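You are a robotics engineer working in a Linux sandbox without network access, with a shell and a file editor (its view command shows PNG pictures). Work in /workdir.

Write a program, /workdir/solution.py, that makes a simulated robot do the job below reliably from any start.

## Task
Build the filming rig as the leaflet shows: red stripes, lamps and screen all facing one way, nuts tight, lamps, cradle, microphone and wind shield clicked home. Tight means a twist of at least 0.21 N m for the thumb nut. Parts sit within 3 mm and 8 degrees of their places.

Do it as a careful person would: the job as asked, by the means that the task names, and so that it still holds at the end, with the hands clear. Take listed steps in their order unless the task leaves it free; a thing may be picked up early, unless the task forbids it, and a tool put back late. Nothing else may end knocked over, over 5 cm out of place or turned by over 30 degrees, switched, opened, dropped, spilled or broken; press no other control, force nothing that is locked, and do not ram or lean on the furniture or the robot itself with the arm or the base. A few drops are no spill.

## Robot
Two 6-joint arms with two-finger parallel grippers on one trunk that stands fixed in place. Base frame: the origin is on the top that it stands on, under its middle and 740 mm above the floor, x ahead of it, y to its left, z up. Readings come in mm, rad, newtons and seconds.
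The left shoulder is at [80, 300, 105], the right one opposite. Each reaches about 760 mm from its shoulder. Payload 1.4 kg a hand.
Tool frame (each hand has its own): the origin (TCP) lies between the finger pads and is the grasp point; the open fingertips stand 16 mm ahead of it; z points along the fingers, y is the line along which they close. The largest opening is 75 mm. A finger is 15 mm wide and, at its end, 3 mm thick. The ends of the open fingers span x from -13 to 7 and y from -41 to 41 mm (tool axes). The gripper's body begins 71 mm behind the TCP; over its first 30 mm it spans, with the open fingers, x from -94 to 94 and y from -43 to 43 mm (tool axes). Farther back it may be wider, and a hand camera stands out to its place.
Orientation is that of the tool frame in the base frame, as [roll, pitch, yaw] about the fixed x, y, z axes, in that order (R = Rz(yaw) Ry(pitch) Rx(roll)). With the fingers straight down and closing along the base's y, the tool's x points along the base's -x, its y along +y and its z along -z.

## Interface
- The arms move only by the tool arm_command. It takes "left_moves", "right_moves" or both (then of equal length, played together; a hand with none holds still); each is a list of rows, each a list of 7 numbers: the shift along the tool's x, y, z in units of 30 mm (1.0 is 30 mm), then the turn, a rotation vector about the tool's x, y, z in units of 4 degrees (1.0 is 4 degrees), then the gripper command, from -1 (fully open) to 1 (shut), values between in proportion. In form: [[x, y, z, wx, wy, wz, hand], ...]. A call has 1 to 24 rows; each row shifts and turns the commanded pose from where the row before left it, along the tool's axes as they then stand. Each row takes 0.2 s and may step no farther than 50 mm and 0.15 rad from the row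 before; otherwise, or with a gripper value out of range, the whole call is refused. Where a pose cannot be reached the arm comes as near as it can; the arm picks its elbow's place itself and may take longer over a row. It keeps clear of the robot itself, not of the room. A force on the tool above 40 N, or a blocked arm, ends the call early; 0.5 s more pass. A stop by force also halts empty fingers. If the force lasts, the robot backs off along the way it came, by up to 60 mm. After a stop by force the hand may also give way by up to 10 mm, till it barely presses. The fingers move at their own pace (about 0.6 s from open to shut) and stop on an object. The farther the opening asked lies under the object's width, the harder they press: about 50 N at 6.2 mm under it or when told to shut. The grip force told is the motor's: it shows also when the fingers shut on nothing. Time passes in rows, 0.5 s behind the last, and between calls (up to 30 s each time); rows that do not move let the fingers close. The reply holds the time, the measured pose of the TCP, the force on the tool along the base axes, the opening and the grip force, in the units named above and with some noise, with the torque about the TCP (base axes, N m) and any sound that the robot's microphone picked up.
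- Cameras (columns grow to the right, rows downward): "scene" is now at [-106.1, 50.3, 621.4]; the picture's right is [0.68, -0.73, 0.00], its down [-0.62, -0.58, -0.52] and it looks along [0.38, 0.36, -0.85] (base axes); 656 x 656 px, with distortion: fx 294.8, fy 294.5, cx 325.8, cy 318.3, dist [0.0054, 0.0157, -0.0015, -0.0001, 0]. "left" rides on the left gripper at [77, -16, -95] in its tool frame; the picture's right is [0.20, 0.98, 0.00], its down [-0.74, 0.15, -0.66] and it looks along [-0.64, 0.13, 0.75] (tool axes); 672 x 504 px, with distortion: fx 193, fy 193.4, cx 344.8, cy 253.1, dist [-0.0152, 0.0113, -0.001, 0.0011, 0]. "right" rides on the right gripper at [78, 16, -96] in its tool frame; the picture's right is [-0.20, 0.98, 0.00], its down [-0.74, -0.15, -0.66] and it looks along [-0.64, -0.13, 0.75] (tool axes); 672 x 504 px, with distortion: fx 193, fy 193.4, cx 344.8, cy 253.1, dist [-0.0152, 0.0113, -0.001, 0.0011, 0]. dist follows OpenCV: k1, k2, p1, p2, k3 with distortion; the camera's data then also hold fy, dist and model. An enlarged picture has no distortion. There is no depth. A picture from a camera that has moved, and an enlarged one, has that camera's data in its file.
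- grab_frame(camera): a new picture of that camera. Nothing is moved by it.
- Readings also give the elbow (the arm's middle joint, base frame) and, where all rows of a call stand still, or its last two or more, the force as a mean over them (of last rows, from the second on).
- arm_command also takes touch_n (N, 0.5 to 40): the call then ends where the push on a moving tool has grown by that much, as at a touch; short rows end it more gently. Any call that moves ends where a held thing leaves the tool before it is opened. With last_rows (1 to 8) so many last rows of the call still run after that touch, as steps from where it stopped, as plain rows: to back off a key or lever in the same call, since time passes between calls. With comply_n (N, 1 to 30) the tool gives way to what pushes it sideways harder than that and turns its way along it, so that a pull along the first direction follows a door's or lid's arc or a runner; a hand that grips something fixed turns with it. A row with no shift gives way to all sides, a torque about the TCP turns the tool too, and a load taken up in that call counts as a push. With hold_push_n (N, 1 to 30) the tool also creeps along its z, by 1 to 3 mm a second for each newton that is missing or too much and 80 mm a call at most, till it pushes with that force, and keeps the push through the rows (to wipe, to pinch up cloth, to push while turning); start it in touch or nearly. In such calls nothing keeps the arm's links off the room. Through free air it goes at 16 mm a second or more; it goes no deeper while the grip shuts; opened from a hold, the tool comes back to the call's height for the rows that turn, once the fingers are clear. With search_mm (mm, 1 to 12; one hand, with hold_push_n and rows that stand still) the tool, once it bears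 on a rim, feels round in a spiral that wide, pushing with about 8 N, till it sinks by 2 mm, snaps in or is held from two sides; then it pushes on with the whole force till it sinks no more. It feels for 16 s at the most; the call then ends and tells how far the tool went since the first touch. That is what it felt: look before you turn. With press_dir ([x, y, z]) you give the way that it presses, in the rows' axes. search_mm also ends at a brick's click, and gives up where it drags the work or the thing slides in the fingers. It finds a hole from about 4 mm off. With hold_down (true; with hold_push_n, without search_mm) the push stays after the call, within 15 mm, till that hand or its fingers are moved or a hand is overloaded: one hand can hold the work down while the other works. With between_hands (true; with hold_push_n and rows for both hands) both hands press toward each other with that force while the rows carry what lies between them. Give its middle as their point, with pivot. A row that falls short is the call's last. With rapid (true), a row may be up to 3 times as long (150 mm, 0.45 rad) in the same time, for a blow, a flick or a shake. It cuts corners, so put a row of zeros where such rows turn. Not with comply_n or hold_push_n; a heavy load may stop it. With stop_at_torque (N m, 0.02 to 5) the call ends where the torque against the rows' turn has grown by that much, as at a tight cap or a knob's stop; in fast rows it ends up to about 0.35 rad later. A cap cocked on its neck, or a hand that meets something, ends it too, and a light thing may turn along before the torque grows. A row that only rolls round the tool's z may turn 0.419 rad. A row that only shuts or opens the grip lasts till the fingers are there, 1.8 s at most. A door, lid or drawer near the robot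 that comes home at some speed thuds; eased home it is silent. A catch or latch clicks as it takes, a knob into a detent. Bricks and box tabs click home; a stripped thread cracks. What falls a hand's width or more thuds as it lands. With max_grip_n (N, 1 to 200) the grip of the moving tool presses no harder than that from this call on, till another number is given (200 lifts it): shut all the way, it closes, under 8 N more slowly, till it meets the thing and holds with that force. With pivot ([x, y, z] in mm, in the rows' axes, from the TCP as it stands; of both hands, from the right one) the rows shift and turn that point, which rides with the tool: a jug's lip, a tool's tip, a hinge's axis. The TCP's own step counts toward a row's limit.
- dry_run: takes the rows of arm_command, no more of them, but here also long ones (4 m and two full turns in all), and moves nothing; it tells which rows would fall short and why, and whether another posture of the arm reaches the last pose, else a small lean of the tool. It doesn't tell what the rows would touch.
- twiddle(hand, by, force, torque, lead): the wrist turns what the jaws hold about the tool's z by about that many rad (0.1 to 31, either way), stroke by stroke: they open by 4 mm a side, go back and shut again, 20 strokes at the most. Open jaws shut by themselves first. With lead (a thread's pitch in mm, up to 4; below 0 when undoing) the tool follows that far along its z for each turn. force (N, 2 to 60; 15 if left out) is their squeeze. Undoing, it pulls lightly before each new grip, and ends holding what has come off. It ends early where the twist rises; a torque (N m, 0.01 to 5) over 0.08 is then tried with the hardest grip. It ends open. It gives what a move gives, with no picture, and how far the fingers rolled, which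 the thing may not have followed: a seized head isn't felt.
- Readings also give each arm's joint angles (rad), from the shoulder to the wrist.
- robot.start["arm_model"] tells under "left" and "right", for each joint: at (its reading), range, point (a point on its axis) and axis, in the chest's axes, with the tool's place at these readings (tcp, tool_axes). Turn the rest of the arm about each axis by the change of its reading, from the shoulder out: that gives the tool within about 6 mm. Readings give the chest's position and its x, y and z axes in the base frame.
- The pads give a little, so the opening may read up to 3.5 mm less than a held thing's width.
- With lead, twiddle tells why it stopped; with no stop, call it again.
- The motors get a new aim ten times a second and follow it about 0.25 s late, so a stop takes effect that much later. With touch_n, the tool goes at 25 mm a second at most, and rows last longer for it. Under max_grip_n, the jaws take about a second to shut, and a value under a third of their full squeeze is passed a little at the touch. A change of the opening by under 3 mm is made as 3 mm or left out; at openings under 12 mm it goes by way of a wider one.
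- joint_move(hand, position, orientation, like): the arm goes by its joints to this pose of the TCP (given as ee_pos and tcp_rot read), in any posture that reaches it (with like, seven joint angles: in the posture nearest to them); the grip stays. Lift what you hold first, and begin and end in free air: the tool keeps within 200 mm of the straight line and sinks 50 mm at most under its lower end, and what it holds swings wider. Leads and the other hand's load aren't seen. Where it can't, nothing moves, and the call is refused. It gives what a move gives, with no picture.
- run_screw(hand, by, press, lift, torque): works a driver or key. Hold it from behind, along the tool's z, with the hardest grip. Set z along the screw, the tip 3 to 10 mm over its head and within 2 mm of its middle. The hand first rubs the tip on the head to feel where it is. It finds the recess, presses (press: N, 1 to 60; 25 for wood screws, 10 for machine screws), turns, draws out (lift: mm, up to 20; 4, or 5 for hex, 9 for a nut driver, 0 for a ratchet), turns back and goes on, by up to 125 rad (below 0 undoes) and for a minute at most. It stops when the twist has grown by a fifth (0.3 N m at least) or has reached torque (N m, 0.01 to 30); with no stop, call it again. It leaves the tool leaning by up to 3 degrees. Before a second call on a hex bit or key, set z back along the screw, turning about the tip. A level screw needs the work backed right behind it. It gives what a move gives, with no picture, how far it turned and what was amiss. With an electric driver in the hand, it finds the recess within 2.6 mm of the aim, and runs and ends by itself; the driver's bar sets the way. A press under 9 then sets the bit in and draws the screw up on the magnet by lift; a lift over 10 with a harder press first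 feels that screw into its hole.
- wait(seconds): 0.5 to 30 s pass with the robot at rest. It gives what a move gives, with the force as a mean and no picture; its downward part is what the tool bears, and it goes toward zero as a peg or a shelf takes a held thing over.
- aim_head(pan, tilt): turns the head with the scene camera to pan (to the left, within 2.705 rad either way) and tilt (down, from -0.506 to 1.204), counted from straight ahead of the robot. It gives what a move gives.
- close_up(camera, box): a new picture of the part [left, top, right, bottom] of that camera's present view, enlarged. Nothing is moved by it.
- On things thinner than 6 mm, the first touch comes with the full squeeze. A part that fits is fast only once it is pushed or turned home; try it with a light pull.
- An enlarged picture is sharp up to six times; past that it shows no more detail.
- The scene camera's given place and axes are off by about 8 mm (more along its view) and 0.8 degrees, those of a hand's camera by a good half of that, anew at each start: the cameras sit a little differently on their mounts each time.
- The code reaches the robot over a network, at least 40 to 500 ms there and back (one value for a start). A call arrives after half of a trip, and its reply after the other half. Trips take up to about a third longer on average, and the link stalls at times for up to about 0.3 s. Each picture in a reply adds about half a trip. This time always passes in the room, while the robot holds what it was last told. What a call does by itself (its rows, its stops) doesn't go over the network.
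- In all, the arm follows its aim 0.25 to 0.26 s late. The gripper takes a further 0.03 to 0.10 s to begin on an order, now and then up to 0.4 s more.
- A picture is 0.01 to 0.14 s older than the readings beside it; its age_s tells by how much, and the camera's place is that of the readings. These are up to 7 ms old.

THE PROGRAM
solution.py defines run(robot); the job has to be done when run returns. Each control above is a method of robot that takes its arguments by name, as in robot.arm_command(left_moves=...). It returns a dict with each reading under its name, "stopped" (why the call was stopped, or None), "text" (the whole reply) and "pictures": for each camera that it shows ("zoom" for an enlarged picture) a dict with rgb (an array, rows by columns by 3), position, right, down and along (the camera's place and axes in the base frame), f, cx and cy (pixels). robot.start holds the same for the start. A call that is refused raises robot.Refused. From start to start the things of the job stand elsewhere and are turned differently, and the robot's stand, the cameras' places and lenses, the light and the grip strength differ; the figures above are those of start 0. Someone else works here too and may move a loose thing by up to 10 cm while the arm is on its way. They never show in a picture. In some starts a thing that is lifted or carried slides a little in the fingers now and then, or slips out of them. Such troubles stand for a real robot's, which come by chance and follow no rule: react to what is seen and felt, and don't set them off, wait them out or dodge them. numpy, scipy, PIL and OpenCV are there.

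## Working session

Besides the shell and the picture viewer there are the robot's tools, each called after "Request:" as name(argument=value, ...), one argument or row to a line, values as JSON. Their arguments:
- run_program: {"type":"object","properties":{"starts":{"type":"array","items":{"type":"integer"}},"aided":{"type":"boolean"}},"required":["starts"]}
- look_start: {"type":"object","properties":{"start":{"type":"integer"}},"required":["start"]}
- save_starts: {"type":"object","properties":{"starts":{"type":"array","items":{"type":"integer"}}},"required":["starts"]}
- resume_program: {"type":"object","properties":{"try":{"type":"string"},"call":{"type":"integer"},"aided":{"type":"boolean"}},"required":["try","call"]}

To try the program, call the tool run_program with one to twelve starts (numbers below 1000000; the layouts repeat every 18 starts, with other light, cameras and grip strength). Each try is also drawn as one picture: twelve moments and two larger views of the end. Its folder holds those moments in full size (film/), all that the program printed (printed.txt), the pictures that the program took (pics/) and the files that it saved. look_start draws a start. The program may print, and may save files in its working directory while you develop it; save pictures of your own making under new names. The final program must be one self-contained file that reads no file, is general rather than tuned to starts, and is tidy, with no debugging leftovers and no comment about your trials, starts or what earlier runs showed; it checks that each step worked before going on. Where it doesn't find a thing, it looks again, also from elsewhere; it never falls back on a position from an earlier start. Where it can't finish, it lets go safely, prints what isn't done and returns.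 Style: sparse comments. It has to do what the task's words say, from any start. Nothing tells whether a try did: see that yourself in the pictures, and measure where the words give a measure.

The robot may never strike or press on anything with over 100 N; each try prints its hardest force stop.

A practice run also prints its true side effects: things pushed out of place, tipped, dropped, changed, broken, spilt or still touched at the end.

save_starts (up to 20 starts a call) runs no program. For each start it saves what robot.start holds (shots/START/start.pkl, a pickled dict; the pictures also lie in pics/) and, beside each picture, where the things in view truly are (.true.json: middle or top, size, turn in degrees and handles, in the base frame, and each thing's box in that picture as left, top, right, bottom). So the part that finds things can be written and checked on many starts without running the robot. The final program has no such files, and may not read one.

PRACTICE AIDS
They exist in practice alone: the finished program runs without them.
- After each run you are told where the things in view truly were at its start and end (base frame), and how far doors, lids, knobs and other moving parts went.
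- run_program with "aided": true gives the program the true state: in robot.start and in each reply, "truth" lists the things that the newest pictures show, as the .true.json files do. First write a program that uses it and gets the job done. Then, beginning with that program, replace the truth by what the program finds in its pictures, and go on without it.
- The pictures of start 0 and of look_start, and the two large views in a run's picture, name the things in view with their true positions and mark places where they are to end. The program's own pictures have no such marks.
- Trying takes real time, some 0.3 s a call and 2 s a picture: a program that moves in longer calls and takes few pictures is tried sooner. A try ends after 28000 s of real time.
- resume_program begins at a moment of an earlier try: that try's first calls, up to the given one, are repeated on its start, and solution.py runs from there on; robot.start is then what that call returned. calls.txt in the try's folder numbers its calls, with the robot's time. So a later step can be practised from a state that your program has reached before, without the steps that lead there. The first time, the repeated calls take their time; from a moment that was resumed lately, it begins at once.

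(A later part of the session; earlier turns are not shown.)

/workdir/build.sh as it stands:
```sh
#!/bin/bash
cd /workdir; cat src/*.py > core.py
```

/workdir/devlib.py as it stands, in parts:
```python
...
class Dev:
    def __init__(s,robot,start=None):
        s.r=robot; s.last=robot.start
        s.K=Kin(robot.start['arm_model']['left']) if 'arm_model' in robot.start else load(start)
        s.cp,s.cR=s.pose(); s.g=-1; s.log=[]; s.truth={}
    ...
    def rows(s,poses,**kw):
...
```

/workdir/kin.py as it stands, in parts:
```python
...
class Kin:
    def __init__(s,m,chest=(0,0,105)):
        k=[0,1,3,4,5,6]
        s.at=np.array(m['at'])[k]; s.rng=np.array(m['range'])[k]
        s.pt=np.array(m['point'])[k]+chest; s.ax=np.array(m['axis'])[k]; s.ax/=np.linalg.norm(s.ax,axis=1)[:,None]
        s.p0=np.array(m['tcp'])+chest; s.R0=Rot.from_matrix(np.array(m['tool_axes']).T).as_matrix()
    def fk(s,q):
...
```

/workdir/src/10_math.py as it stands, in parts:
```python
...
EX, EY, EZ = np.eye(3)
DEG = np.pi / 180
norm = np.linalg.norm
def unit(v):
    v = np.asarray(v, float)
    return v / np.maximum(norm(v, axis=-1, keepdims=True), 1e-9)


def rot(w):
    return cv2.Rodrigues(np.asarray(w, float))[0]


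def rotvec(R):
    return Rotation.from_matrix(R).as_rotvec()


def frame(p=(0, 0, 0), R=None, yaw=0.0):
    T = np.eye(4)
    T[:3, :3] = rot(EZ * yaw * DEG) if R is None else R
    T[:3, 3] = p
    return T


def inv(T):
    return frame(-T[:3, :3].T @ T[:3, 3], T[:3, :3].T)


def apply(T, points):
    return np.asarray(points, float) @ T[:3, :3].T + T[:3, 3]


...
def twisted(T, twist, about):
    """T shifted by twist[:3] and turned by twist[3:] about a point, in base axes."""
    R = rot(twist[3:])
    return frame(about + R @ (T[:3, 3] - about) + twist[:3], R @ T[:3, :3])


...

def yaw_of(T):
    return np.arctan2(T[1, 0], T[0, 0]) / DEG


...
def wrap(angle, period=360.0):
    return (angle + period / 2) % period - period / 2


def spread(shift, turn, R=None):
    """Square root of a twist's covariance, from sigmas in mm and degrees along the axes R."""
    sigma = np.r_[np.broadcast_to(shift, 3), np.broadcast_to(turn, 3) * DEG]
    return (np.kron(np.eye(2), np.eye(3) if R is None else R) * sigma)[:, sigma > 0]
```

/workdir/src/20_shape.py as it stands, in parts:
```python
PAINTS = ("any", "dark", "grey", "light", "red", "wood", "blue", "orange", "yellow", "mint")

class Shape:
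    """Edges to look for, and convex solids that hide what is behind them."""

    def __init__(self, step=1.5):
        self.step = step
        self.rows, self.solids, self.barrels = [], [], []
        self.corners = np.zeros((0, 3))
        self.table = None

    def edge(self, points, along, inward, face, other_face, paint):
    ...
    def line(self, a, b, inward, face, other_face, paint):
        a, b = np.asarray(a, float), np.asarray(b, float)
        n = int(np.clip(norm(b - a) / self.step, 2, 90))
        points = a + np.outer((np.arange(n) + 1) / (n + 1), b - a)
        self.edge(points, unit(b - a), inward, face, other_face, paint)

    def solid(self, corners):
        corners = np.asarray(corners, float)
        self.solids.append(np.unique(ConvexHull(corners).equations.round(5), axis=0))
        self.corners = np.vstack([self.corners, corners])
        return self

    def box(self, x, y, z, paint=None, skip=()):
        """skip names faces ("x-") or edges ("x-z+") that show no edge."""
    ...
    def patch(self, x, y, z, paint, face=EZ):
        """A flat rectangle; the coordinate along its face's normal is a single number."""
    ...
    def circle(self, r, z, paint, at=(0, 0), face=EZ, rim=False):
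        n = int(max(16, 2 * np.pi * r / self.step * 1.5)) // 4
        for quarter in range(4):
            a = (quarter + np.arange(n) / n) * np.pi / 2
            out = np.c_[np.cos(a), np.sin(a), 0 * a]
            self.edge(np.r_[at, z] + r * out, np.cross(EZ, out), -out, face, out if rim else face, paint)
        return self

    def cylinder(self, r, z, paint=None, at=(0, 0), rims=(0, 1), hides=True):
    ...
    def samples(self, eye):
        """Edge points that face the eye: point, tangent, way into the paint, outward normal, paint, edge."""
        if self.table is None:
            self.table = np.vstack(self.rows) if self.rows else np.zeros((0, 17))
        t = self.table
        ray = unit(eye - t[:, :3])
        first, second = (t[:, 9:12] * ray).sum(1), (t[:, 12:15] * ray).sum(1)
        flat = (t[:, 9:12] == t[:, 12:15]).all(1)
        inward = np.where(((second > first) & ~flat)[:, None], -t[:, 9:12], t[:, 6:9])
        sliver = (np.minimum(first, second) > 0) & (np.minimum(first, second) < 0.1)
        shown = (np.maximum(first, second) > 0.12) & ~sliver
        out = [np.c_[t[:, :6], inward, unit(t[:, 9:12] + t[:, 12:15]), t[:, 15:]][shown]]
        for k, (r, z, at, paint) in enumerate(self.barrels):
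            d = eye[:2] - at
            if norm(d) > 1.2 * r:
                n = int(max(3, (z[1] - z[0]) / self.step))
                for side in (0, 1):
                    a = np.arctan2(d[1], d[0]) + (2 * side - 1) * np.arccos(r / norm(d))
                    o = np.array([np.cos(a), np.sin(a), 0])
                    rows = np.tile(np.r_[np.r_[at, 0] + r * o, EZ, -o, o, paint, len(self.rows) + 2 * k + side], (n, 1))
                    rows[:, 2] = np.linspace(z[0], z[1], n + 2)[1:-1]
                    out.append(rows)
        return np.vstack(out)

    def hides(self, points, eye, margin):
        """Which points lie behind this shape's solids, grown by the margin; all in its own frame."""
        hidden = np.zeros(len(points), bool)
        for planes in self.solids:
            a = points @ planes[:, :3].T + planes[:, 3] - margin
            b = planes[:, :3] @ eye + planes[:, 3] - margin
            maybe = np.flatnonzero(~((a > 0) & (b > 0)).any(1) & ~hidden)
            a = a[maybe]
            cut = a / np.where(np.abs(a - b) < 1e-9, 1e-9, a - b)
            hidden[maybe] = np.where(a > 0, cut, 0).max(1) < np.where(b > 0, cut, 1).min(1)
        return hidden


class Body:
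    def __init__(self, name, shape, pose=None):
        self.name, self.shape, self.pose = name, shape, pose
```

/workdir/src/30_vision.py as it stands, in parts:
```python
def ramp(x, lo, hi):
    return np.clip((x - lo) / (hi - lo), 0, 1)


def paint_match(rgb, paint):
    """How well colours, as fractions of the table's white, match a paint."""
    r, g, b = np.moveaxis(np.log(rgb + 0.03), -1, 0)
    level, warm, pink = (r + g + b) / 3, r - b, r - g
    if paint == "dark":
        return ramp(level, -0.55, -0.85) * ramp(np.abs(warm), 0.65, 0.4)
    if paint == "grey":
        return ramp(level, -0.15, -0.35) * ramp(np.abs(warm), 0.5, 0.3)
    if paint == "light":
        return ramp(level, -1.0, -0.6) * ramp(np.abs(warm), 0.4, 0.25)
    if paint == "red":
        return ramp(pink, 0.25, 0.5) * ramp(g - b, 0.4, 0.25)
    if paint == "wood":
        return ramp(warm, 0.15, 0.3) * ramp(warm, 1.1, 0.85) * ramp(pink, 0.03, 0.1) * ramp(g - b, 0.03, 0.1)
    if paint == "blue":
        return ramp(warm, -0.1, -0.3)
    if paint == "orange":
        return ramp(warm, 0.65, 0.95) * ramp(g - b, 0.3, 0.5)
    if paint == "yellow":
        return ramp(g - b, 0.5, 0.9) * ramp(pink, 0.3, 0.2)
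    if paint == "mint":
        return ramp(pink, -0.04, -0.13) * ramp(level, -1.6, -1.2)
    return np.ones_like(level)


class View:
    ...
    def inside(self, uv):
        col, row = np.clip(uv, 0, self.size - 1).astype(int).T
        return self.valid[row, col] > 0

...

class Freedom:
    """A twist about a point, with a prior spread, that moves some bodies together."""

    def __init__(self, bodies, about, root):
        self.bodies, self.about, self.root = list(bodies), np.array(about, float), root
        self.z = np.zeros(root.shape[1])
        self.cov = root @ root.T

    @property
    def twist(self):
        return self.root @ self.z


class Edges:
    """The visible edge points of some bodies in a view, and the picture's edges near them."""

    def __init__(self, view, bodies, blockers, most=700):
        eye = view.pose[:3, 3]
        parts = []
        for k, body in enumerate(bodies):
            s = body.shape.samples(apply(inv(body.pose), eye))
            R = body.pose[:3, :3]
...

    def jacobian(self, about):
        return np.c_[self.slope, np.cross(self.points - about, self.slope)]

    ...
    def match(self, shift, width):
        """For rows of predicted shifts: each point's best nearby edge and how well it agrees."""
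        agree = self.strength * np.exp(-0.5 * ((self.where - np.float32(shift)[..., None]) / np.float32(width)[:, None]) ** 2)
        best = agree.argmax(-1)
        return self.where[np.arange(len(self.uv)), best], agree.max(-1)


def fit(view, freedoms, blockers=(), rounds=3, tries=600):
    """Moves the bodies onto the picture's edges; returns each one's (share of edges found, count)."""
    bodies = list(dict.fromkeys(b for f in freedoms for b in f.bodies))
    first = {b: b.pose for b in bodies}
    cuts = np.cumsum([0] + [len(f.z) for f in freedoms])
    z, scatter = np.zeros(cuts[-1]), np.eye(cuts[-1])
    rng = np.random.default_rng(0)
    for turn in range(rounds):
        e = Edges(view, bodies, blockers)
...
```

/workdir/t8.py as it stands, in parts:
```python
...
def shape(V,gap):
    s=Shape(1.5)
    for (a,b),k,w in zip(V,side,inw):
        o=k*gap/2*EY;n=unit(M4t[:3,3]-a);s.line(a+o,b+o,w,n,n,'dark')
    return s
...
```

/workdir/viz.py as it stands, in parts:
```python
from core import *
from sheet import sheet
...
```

View /workdir/pics/sheet.png

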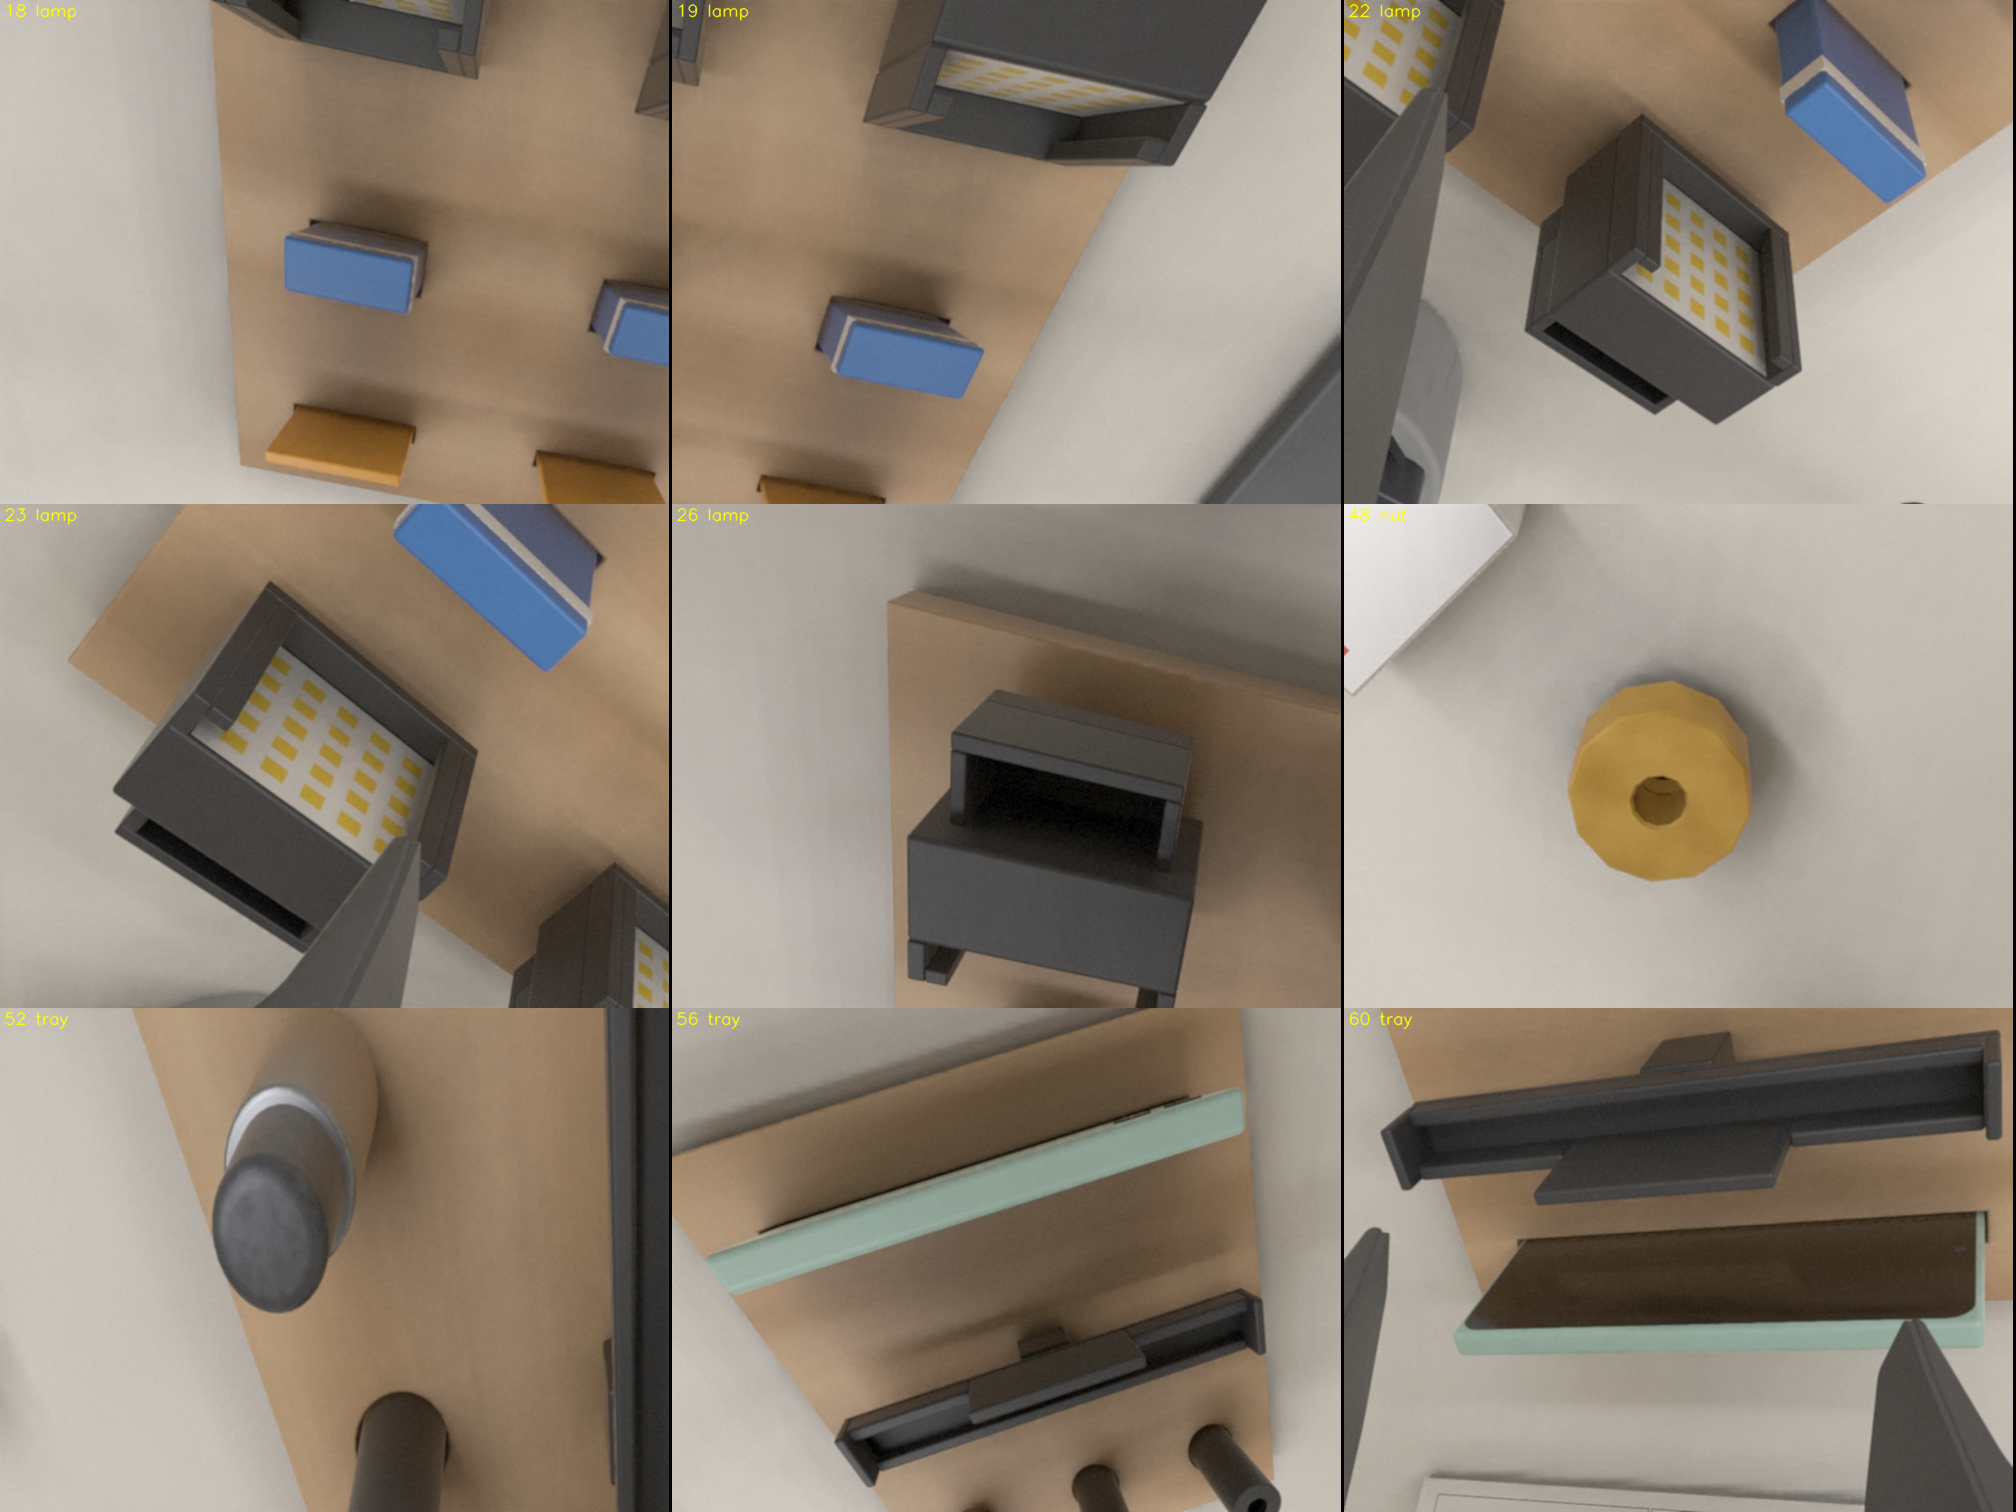

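```bash
cd /workdir; python3 - <<'E'
import pickle
for r in ('008_start1','009_start4'):
    L=pickle.load(open(f'runs/{r}/log.pkl','rb'));seen={}
    for p in L:
        for t in p['truth'] or []: seen[t['name']]=t
    for k in seen:
        if k in('wind shield','lamp holder','phone holder','thumb nut') or 'leaf' in k: print(seen[k])
E
mkdir -p old; cp core.py old/core0.py; cp -r src old/src0; sed -i 's/^from core import/from old.core0 import/' viz.py
python3 - <<'E'
s=open('/workdir/src/20_shape.py').read()
s=s[:s.index('class Body:')].rstrip()+'\n'
s=s.replace('''        self.corners = np.zeros((0, 3))
        self.table = None
''','''        self.corners, self.skin = np.zeros((0, 3)), np.zeros((0, 3))
''')
s=s.replace('''    def __init__(self, step=1.5):
        self.step = step
''','''    def __init__(self, step=1.5, pitch=6.0):
        self.step, self.pitch = step, pitch
''')
s=s.replace('''        self.solids.append(np.unique(ConvexHull(corners).equations.round(5), axis=0))
        self.corners = np.vstack([self.corners, corners])
        return self
''','''        hull = ConvexHull(corners)
        self.solids.append((np.unique(hull.equations.round(5), axis=0), corners))
        self.corners = np.vstack([self.corners, corners])
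        points = []
        for a, b, c in corners[hull.simplices]:
            n = int(2 * max(norm(b - a), norm(c - a), norm(c - b)) / self.pitch) + 1
            i, j = np.triu_indices(n + 1)
            points.append(a + np.outer(i, b - a) / n + np.outer(n - j, c - a) / n)
        points = np.vstack(points)
        spaced = np.unique(np.floor(points / self.pitch), axis=0, return_index=True)[1]
        self.skin = np.vstack([self.skin, corners, points[spaced]])
        return self
''')
s=s.replace('''        if self.table is None:
            self.table = np.vstack(self.rows) if self.rows else np.zeros((0, 17))
        t = self.table
''','''        t = np.vstack([np.zeros((0, 17)), *self.rows])
''')
s=s.replace("for planes in self.solids:","for planes, _ in self.solids:")
s+='''
    def distance(self, points, most=30.0):
        """The least distance of some points from this shape's solids; below zero inside."""
        for planes, corners in self.solids:
            near = ((points > corners.min(0) - most) & (points < corners.max(0) + most)).all(1)
            if near.any():
                beyond = np.maximum(points[near] - corners.max(0), corners.min(0) - points[near]).clip(0)
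                gap = (points[near] @ planes[:, :3].T + planes[:, 3]).max(1)
                most = min(most, np.where(gap > 0, np.maximum(gap, norm(beyond, axis=1)), gap).min())
        return most
'''
open('/workdir/src/20_shape.py','w').write(s)

s=open('/workdir/src/30_vision.py').read()
a=s.index('class Freedom:');b=s.index('class Edges:');c=s.index('def fit(view')
s=s[:a]+s[b:c].rstrip()+'\n'
open('/workdir/src/30_vision.py','w').write(s)
E
cat > src/25_models.py <<'E'


POSTS = [(-40, -75), (-40, 75)]
SOCKET, BRACKET = (30, -50), (30, 45)


def both(half, middle=0.0):
    return middle - half, middle + half


def side(sign, a, b, middle=0.0):
    return sorted((middle + sign * a, middle + sign * b))


def base_shape():
    s = Shape().box(both(69.8), both(129.7), (0, 11.6), "grey").patch((58.7, 67.2), both(125.2), 12.6, "red")
    s.cylinder(11.9, (12, 25.7), at=SOCKET).circle(11.9, 25.7, "any", SOCKET).circle(6.3, 25.7, "any", SOCKET)
    for post, k in zip(POSTS, (-1, 1)):
        s.cylinder(3.9, (12, 121), "any", post, rims=())
        s.box(both(19.5, BRACKET[0]), side(k, 27.2, 29.6, BRACKET[1]), (12, 17.2), "any", skip=("z-",))
        for j in (-1, 1):
            s.box(side(j, 17.1, 19.5, BRACKET[0]), side(k, 13.2, 27.2, BRACKET[1]), (12, 17.2), "any", skip=("z-",))
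    return s


def bar_shape():
    s = Shape().box(both(17.7), both(159.8), (0, 14), "any").patch((12.9, 17.5), both(155.2), 14, "red")
    for y in (-135, 0, 135):
        s.patch(both(6.4), both(6.4, y), 14, "any")
    return s.circle(4.4, 14, "any", (0, -75)).circle(4.4, 14, "any", (0, 75))


def lamp_shape():
    s = Shape().box(both(5.9), both(5.9), (0, 12), "dark", skip=("z+",)).box(both(9), both(9), (12, 22))
    s.box((-9.8, 9.8), both(26.8), (22.2, 71.8), "dark", skip=("x+y-", "x+y+", "x+z-"))
    s.box((-25.9, -9.8), both(21.3), (22.2, 61.9), "dark", skip=("x+",)).patch((-23.1, -9.8), both(18.5), 61.9, "dark")
    s.box((9.8, 17.8), both(26.8), (22.2, 25), "dark", skip=("x-", "z+"))
    for k in (-1, 1):
        s.box((9.8, 17.8), side(k, 23.7, 26.8), (22.2, 71.8), "dark", skip=("x-",))
        s.box((14.9, 17.8), side(k, 20.5, 23.7), (25, 71.8), "dark", skip=("y" + "-+"[k > 0],))
    return s


def cradle_shape():
    s = Shape().box(both(5.9), both(5.9), (0, 12), "dark", skip=("z+",)).box(both(9.8), both(9.8), (12, 35.5), "dark")
    s.box(both(5.3), both(74.9), (36.5, 40)).box((5.3, 8.6), both(74.9), (36.5, 47), "dark")
    s.box((-8.6, -5.3), both(74.9), (36.5, 52), "dark").box((-8.6, -5.3), both(29.9), (52, 74), "dark", skip=("z-",))
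    for k in (-1, 1):
        s.box(both(8.6), side(k, 74.9, 77.8), (36.5, 57.9), "dark")
    return s


def battery_shape():
    s = Shape().box(both(5.8), both(17.8), (0, 53.9), "blue")
    for k in (-1, 1):
        s.patch(k * 5.9, both(17.8), (43, 49), "any", k * EX).patch(both(5.8), k * 17.9, (43, 49), "any", k * EY)
    return s


def finger_shape(k):
    """One finger in the tool's axes, with its pad in the plane y = 0."""
    s = Shape(pitch=4.0)
    middle = [(x, k * y, -10) for x in (-27, 6.5) for y in (0, 6)]
    s.solid(middle + [(x, k * y, z) for x, z in ((-8, 15), (0, 16), (6.5, 13)) for y in (0, 3)])
    s.solid(middle + [(x, k * y, z) for x in (-68, 6.5) for y in (0, 23) for z in (-52, -71)])
    for a, b, inward in FINGER_EDGES[k]:
        toward = unit(np.subtract((80, -17, -94), a))
        s.line(a, b, inward, toward, toward, "dark")
    return s


FINGER_EDGES = {
    -1: [((6.24, -2.42, 11.56), (6.21, -5.68, -6.8), (-0.5, 1.1, -0.7)),
         ((6.63, -5.41, -10.84), (5.23, -24.37, -53.93), (-0.5, 1.1, -0.7)),
         ((4.82, -24.94, -55.19), (5.56, -24.44, -61.73), (-0.5, 1.1, -0.7)),
         ((6.07, -24.03, -62.92), (5.78, -6.03, -62.74), (0.7, -0.2, 0.7)),
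         ((-3.81, 0.94, 12.25), (-68.63, -2.99, -52.41), (-0.2, -1, 0)),
         ((5.56, -5.12, -62.35), (-27.12, -5.14, -62.27), (0.2, 1, 0))],
    1: [((6.82, 1.33, 11.16), (6.88, 5.85, -13.41), (-0.9, -0.8, -0.7)),
        ((7.19, 6.49, -16.2), (7.13, 20.81, -49.71), (-0.9, -0.8, -0.7)),
        ((5.85, 22.39, -51.07), (6.03, 22.24, -68.43), (-0.9, -0.8, -0.7)),
        ((-7.63, -0.36, 13.77), (-53.76, 2.03, -39.75), (0.2, 1, 0)),
        ((3.94, -0.06, 14.89), (-5.44, 0.28, 15.58), (-0.5, 1.1, -0.7)),
        ((5.28, 21.89, -68.73), (5.81, -3.49, -69.04), (0.7, -0.2, 0.7))]}

SHAPES = {
    "base": base_shape(),
    "bar": bar_shape(),
    "lamp": lamp_shape(),
    "cradle": cradle_shape(),
    "battery": battery_shape(),
    "tray": Shape(pitch=20).box(both(85), both(95), (0, 19.8), "wood"),
    "filter": Shape().box(both(1.7), both(22.8), (0, 61.9), "orange"),
    "phone": Shape().box(both(4.2), both(73.3), (0, 70.6), "any"),
    "tube": Shape().cylinder(10.85, (0, 80), "dark").circle(4.4, 80, "dark"),
    "microphone": Shape().cylinder(5.9, (0, 12), "any", rims=(0,)).cylinder(10.8, (12, 58), "any")
                         .cylinder(8.9, (58, 79.6), "grey", rims=(1,)),
    "shield": Shape().cylinder(16, (0, 28), "yellow", rims=(0,)).cylinder(11, (28, 40)),
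    "nut": Shape(1.0).cylinder(8, (0, 6)).cylinder(14.6, (5.8, 14.8), "brass").circle(3.9, 14.8, "any"),
    "remote": Shape().box(both(14.6), both(24.6), (0, 17.9), "any")
                     .circle(5.3, 18, "grey", (0, -11)).circle(5.3, 18, "grey", (0, 11)),
    "right finger": finger_shape(1),
    "left finger": finger_shape(-1),
    "tool": Shape(pitch=9).box((-94, 7), both(46), (-104, -71)).cylinder(34, (-190, -104), at=(-44, 0)),
    "camera": Shape(pitch=5).box(both(14), both(14), (-22, 4)),
}
E
python3 - <<'E'
s=open('/workdir/src/20_shape.py').read()
s=s.replace('"orange", "yellow", "mint")','"orange", "brass", "yellow", "mint")')
open('/workdir/src/20_shape.py','w').write(s)
E
cat > src/40_arm.py <<'E'


class Chain:
    """The arm's kinematics, for many postures at once."""
    JOINTS = [0, 1, 3, 4, 5, 6]

    def __init__(self, start):
        model, chest = start["arm_model"]["left"], np.array(start["chest position"])
        self.at, self.range, point, axis = (np.array(model[key], float)[self.JOINTS]
                                            for key in ("at", "range", "point", "axis"))
        self.point, self.axis = point + chest, unit(axis)
        self.tool = frame(model["tcp"] + chest, Rotation.from_matrix(np.transpose(model["tool_axes"])).as_matrix())
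        self.foot = self.point[0] * (1, 1, 0)

    def forward(self, q):
        """The tool's pose, and a point on each joint's axis with its direction."""
        q = np.asarray(q, float)
        T = np.tile(np.eye(4), q.shape[:-1] + (1, 1))
        points, axes = [], []
        for i, (point, axis) in enumerate(zip(self.point, self.axis)):
            points.append(T[..., :3, :3] @ point + T[..., :3, 3])
            axes.append(T[..., :3, :3] @ axis)
            K, angle = np.cross(np.eye(3), axis), (q[..., i] - self.at[i])[..., None, None]
            turn = np.tile(np.eye(4), q.shape[:-1] + (1, 1))
            turn[..., :3, :3] += np.sin(angle) * K + (1 - np.cos(angle)) * (K @ K)
            turn[..., :3, 3] = point - turn[..., :3, :3] @ point
            T = T @ turn
        return T @ self.tool, np.stack(points, -2), np.stack(axes, -2)

    def solve(self, goals, seed=None):
        """Joint angles for each goal, whatever the joints' ranges; NaN where the arm is too short."""
        goals = np.reshape(goals, (-1, 4, 4))
        if seed is None:
            bearing = np.arctan2(*(goals[:, 1::-1, 3] - self.foot[1::-1]).T)
            roll = wrap(np.arctan2(-goals[:, 0, 1], goals[:, 1, 1]) - bearing, 2 * np.pi)
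            seed = np.c_[-bearing, np.tile((0, 1.7, 1.2, 1.57), (len(goals), 1)), roll]
        q = np.array(np.broadcast_to(seed, (len(goals), 6)))
        for _ in range(25):
            T, points, axes = self.forward(q)
            miss = np.c_[goals[:, :3, 3] - T[:, :3, 3], 200 * rotvec(goals[:, :3, :3] @ T[:, :3, :3].swapaxes(1, 2))]
            if np.abs(miss).max() < 0.005:
                break
            J = np.concatenate([np.cross(axes, T[:, None, :3, 3] - points), 200 * axes], 2)
            step = np.linalg.solve(J @ J.swapaxes(1, 2) + 25 * np.eye(6), J @ miss[..., None])[..., 0]
            q += step / np.maximum(1, np.abs(step).max(1, keepdims=True) / 0.5)
        return np.where(np.abs(miss).max(1, keepdims=True) < 0.1, q, np.nan)

    def room(self, q):
        """How far the joints are from their limits, in degrees."""
        return np.nan_to_num(np.minimum(q - self.range[:, 0], self.range[:, 1] - q).min(-1), nan=-9) / DEG

    def load(self, q):
        """A rough measure of gravity's torque at each joint, in N m."""
        T, points, axes = self.forward(q)
        hand = T[..., :3, :3] @ (-40, 0, -110) + T[..., :3, 3]
        lumps = [(points[..., 1:3, :].mean(-2), 13, 1), (points[..., 2:4, :].mean(-2), 10, 2),
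                 (points[..., 4, :], 4.5, 3), (points[..., 5, :], 4, 4), (hand, 6, 5)]
        return sum((np.cross(at[..., None, :] - points, -EZ * weight / 1000) * axes).sum(-1) * (np.arange(6) <= joint)
                   for at, weight, joint in lumps)

    def self_gap(self, q):
        """How much room the camera and the gripper's body have from the arm's foot and upper arm."""
        T, points, _ = self.forward(q)
        marks = np.array([(78, -16, -95)] + [(x, y, -85) for x in (-85, -40, 0) for y in (-35, 35)], float)
        marks = marks @ T[..., :3, :3].swapaxes(-1, -2) + T[..., None, :3, 3]
        gaps = []
        for a, b, radius in ((points[..., 1:2, :], points[..., 2:3, :], (62,) + (76,) * 6),
                             (self.foot, self.foot + 105 * EZ, (83,) + (93,) * 6)):
            along = np.clip(((marks - a) * (b - a)).sum(-1) / ((b - a) ** 2).sum(-1), 0, 1)
            gaps.append((norm(marks - a - along[..., None] * (b - a), axis=-1) - radius).min(-1))
        return np.minimum(*gaps)
E
cat > src/50_world.py <<'E'


class Body:
    """A thing whose pose is known relative to its parent; local is None until it has been found."""

    def __init__(self, kind, slot, parent=None, local=None):
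        self.kind, self.shape, self.slot = kind, SHAPES[kind], slot
        self.parent, self.local = parent, local

    @property
    def pose(self):
        return self.local if self.parent is None else self.parent.pose @ self.local

    @property
    def root(self):
        return self if self.parent is None else self.parent.root


class World:
    """One Kalman filter over the arm's errors, the camera's mount and the poses of all things."""
    OFFSET, SAG, DRIFT, STAND = (slice(6 * k, 6 * k + 6) for k in range(4))
    DRIFT_SIGMA = np.array([0.15, 0.15, 0.15, 0.25, 0.25, 0.25]) * DEG

    def __init__(self, chain, mount):
        self.chain, self.q, self.errors, self.bodies = chain, chain.at, np.zeros(24), []
        self.cov = np.diag(np.r_[np.array([0, 3, 3, 3, 3, 3, 0, 0.2, 0.2, 1, 1, 0]) * DEG, self.DRIFT_SIGMA,
                                 0, 0, 4, DEG, DEG, 0] ** 2)
        self.tool = self.add("tool", local=self.tool_at(self.q))
        self.camera = self.add("camera", self.tool, mount, 4.5, 0.3)
        self.fingers = [self.add(kind, self.tool, frame()) for kind in ("left finger", "right finger")]

    def add(self, kind, parent=None, local=None, shift=0, turn=0):
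        n = len(self.cov)
        self.cov = np.pad(self.cov, (0, 6))
        body = Body(kind, slice(n, n + 6), parent, local)
        self.bodies.append(body)
        self.loosen(body, shift, turn)
        return body

    def known(self):
        return [b for b in self.bodies if b.root.local is not None]

    def family(self, body):
        return [body] + [b for child in self.bodies if child.parent is body for b in self.family(child)]

    def loosen(self, body, shift, turn, axes=None):
        """Adds doubt to a body's pose, in mm and degrees along its own axes or the given ones."""
        root = spread(shift, turn, None if axes is None else body.pose[:3, :3].T @ axes)
        self.cov[body.slot, body.slot] += root @ root.T

    def put(self, body, parent, local, shift, turn):
        """Forgets where a body was and sets it at a place."""
        body.parent, body.local = parent, local
        self.cov[body.slot], self.cov[:, body.slot] = 0, 0
        self.loosen(body, shift, turn)

    def attach(self, body, parent):
        """Hands a body over to another parent, with all that is known of its pose."""
        change = np.eye(len(self.cov))
        change[body.slot] = np.linalg.solve(carrier(body.pose), self.motion(body) - self.motion(parent))
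        body.local = body.pose if parent is None else inv(parent.pose) @ body.pose
        body.parent = parent
        self.cov = change @ self.cov @ change.T

    def bend(self, q):
        return self.errors[self.OFFSET] + self.errors[self.DRIFT] + self.errors[self.SAG] * self.chain.load(q)

    def stand(self):
        return twisted(frame(), self.errors[self.STAND], self.chain.foot)

    def tool_at(self, q):
        """Where the tool truly is when the joints read q."""
        return self.stand() @ self.chain.forward(q + self.bend(q))[0]

    def joints_for(self, poses, seed=None):
        """The joint readings at which the tool truly has these poses."""
        true = self.chain.solve(inv(self.stand()) @ np.reshape(poses, (-1, 4, 4)), seed)
        return true - self.bend(true - self.bend(true))

    def arm_read(self, pose, gap=None):
        q = self.chain.solve(pose, self.q)[0]
        keep = np.exp(-norm(q - self.q) / 0.6)
        self.errors[self.DRIFT] *= keep
        self.cov[self.DRIFT] *= keep
        self.cov[:, self.DRIFT] *= keep
        self.cov[self.DRIFT, self.DRIFT] += np.diag(self.DRIFT_SIGMA ** 2 * (1 - keep ** 2))
        self.q, self.tool.local = q, self.tool_at(q)
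        if gap is not None:
            self.open_to(gap)

    def open_to(self, gap):
        for finger, sign in zip(self.fingers, (-1, 1)):
            finger.local = frame(EY * sign * gap / 2)

    def motion(self, body):
        """How a body's twist about the base frame's origin follows from a change of the state."""
        if body is None:
            return np.zeros((6, len(self.cov)))
        G = self.motion(body.parent)
        if body is self.tool:
            _, points, axes = self.chain.forward(self.q + self.bend(self.q))
            joints = np.c_[np.cross(points, axes), axes].T
            G[:, :24] = np.c_[joints, joints * self.chain.load(self.q), joints, carrier(frame(self.chain.foot))]
        else:
            G[:, body.slot] = carrier(body.pose)
        return G

    def relative(self, body, other, point):
        """How a body shifts at a point, and turns, relative to another one as the state changes."""
        return carrier(frame(-np.asarray(point))) @ (self.motion(body) - self.motion(other))

    def nudge(self, change):
        self.errors = self.errors + change[:24]
        for b in self.known():
            b.local = b.local @ frame(change[b.slot][:3], rot(change[b.slot][3:]))
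        self.tool.local = self.tool_at(self.q)

    def measure(self, rows, miss, sigma):
        """Takes in that rows @ (change of state) is miss."""
        gain = np.linalg.solve(rows @ self.cov @ rows.T + np.diag(np.square(sigma)), rows @ self.cov).T
        self.cov = self.cov - gain @ rows @ self.cov
        self.nudge(gain @ miss)

    def save(self):
        return self.errors.copy(), self.cov.copy(), [(b.parent, b.local) for b in self.bodies]

    def restore(self, saved):
        self.errors, self.cov = saved[0].copy(), saved[1].copy()
        for b, (parent, local) in zip(self.bodies, saved[2]):
            b.parent, b.local = parent, local

    def ways(self, bodies):
        """The few independent changes of state, one sigma each, that move these bodies in the picture."""
        sigma = np.sqrt(np.diag(self.cov).clip(1e-14))
        values, vectors = np.linalg.eigh(self.cov / np.outer(sigma, sigma))
        root = sigma[:, None] * vectors * np.sqrt(values.clip(0))
        moves = np.vstack([self.relative(b, self.camera, apply(b.pose, b.shape.corners.mean(0)))
                           * np.repeat([1, np.ptp(b.shape.corners, axis=0).max() / 2], 3)[:, None] for b in bodies])
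        _, size, directions = np.linalg.svd(moves @ root, full_matrices=False)
        return root @ directions[size > 0.03].T

    def fit(self, view, bodies, tries=700):
        """Fits bodies to a picture's edges; returns how much of their outlines was found, 0 to 1."""
        first, ways = self.save(), self.ways(bodies)
        blockers = [b for b in self.known() if b is not self.camera]
        z, scatter = np.zeros(ways.shape[1]), np.eye(ways.shape[1])
        rng = np.random.default_rng(0)
        for turn in range(5):
            view.pose = self.camera.pose
            e = Edges(view, bodies, blockers)
            if len(e.uv) < 12:
                self.restore(first)
                return np.nan
            moves = np.array([(self.motion(b) - self.motion(self.camera)) @ ways for b in bodies])
            J = np.einsum("ij,ijk->ik", e.jacobian(), moves[e.owner])
            sigma = norm(J @ scatter, axis=1)
            scale = view.f[0] / e.depth
            last = turn == 4 or turn > 0 and np.median(sigma / scale) < 0.7
            e.measure(3 * sigma + 2 + 0.5 * scale)
            fine = np.maximum(0.9 * e.step, 0.3 * scale)
            per_edge = np.bincount(e.edge)[e.edge]
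            weight = 1 / ((0.5 * e.step) ** 2 + per_edge * (0.15 ** 2 + (0.15 * scale) ** 2))
            vote = per_edge ** -0.5

            def score(dz, width):
                return e.match(dz @ J.T, width)[1] @ vote - 0.25 * ((z + dz) ** 2).sum(1)

            dz = np.zeros((1, len(z)))
            for narrow in () if last else (1, 0.4):
                draws = narrow * rng.normal(size=(tries, len(z))) @ scatter.T + dz[rng.integers(len(dz), size=tries)]
                draws = np.vstack([dz, draws])
                dz = draws[np.argsort(-score(draws, fine + 0.25 * narrow * sigma))[:12]]
            dz = np.vstack([dz, np.zeros_like(z)])
            for loose in (0.3, 0.2, 0.12, 0.06, 0.03, 0, 0, 0):
                where, agree = e.match(dz @ J.T, fine + loose * sigma)
                w = agree * weight
                H = (J.T * w[:, None]) @ J + np.eye(len(z))
                dz = np.linalg.solve(H, ((w * where) @ J - z)[..., None])[..., 0]
            best = score(dz, fine).argmax()
            z, cov = z + dz[best], np.linalg.inv(H[best])
            scatter = np.linalg.cholesky(3 * cov + 0.25 ** (2 * turn + 2) * np.eye(len(z)))
            self.restore(first)
            self.nudge(ways @ z)
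            if last:
                break
        self.cov = self.cov - ways @ (np.eye(len(z)) - cov) @ ways.T
        view.pose = self.camera.pose
        return float(e.match(J @ dz[best], 1.3 * fine)[1] @ vote / vote.sum())
E
python3 - <<'E'
s=open('/workdir/src/10_math.py').read()
s=s.replace('''def yaw_of(T):''','''def carrier(T):
    """Takes a twist in T's own frame to one about the base frame's origin."""
    R = T[:3, :3]
    return np.block([[R, np.cross(np.eye(3), T[:3, 3]) @ R], [np.zeros((3, 3)), R]])


def yaw_of(T):''')
open('/workdir/src/10_math.py','w').write(s)
s=open('/workdir/src/30_vision.py').read()
s=s.replace('''    def jacobian(self, about):
        return np.c_[self.slope, np.cross(self.points - about, self.slope)]''','''    def jacobian(self):
        return np.c_[self.slope, np.cross(self.points, self.slope)]''')
s=s.replace('''    if paint == "yellow":''','''    if paint == "brass":
        return ramp(warm, 0.4, 0.65) * ramp(g - b, 0.2, 0.4) * ramp(pink, 0.08, 0.16)
    if paint == "yellow":''')
open('/workdir/src/30_vision.py','w').write(s)
E
./build.sh; python3 - <<'E'
import time;t=time.time()
from core import *
print(time.time()-t,{k:len(s.skin) for k,s in SHAPES.items()})
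print(np.cross(np.eye(3),[1,2,3])@[4,5,6],np.cross([1,2,3],[4,5,6]))
E
```

```text
{'name': 'thumb nut', 'centre': [422.0, 617.0, 8.0], 'size': [30.0, 30.0, 15.0], 'yaw': 104.0, 'tilt': 0, 'foot_top_z': [0.0, 15.0]}
{'name': 'thumb nut', 'centre': [363.0, 637.0, 8.0], 'size': [30.0, 30.0, 15.0], 'yaw': 112.0, 'tilt': 0, 'foot_top_z': [0.0, 15.0]}
{'name': 'wind shield', 'centre': [359.0, 134.0, 20.0], 'size': [34.0, 34.0, 40.0], 'yaw': 77.0, 'tilt': 0, 'foot_top_z': [0.0, 40.0]}
{'name': 'lamp holder', 'centre': [195.0, 25.0, 10.0], 'size': [190.0, 170.0, 20.0], 'yaw': 90.0, 'tilt': 0, 'foot_top_z': [0.0, 20.0]}
{'name': 'phone holder', 'centre': [183.0, 679.0, 10.0], 'size': [190.0, 170.0, 20.0], 'yaw': 92.0, 'tilt': 0, 'foot_top_z': [0.0, 20.0]}
0.449981689453125 {'base': 2644, 'bar': 810, 'lamp': 676, 'cradle': 584, 'battery': 125, 'tray': 118, 'filter': 192, 'phone': 662, 'tube': 212, 'microphone': 256, 'shield': 225, 'nut': 156, 'remote': 166, 'right finger': 878, 'left finger': 955, 'tool': 802, 'camera': 160}
[-3.  6. -3.] [-3  6 -3]
```

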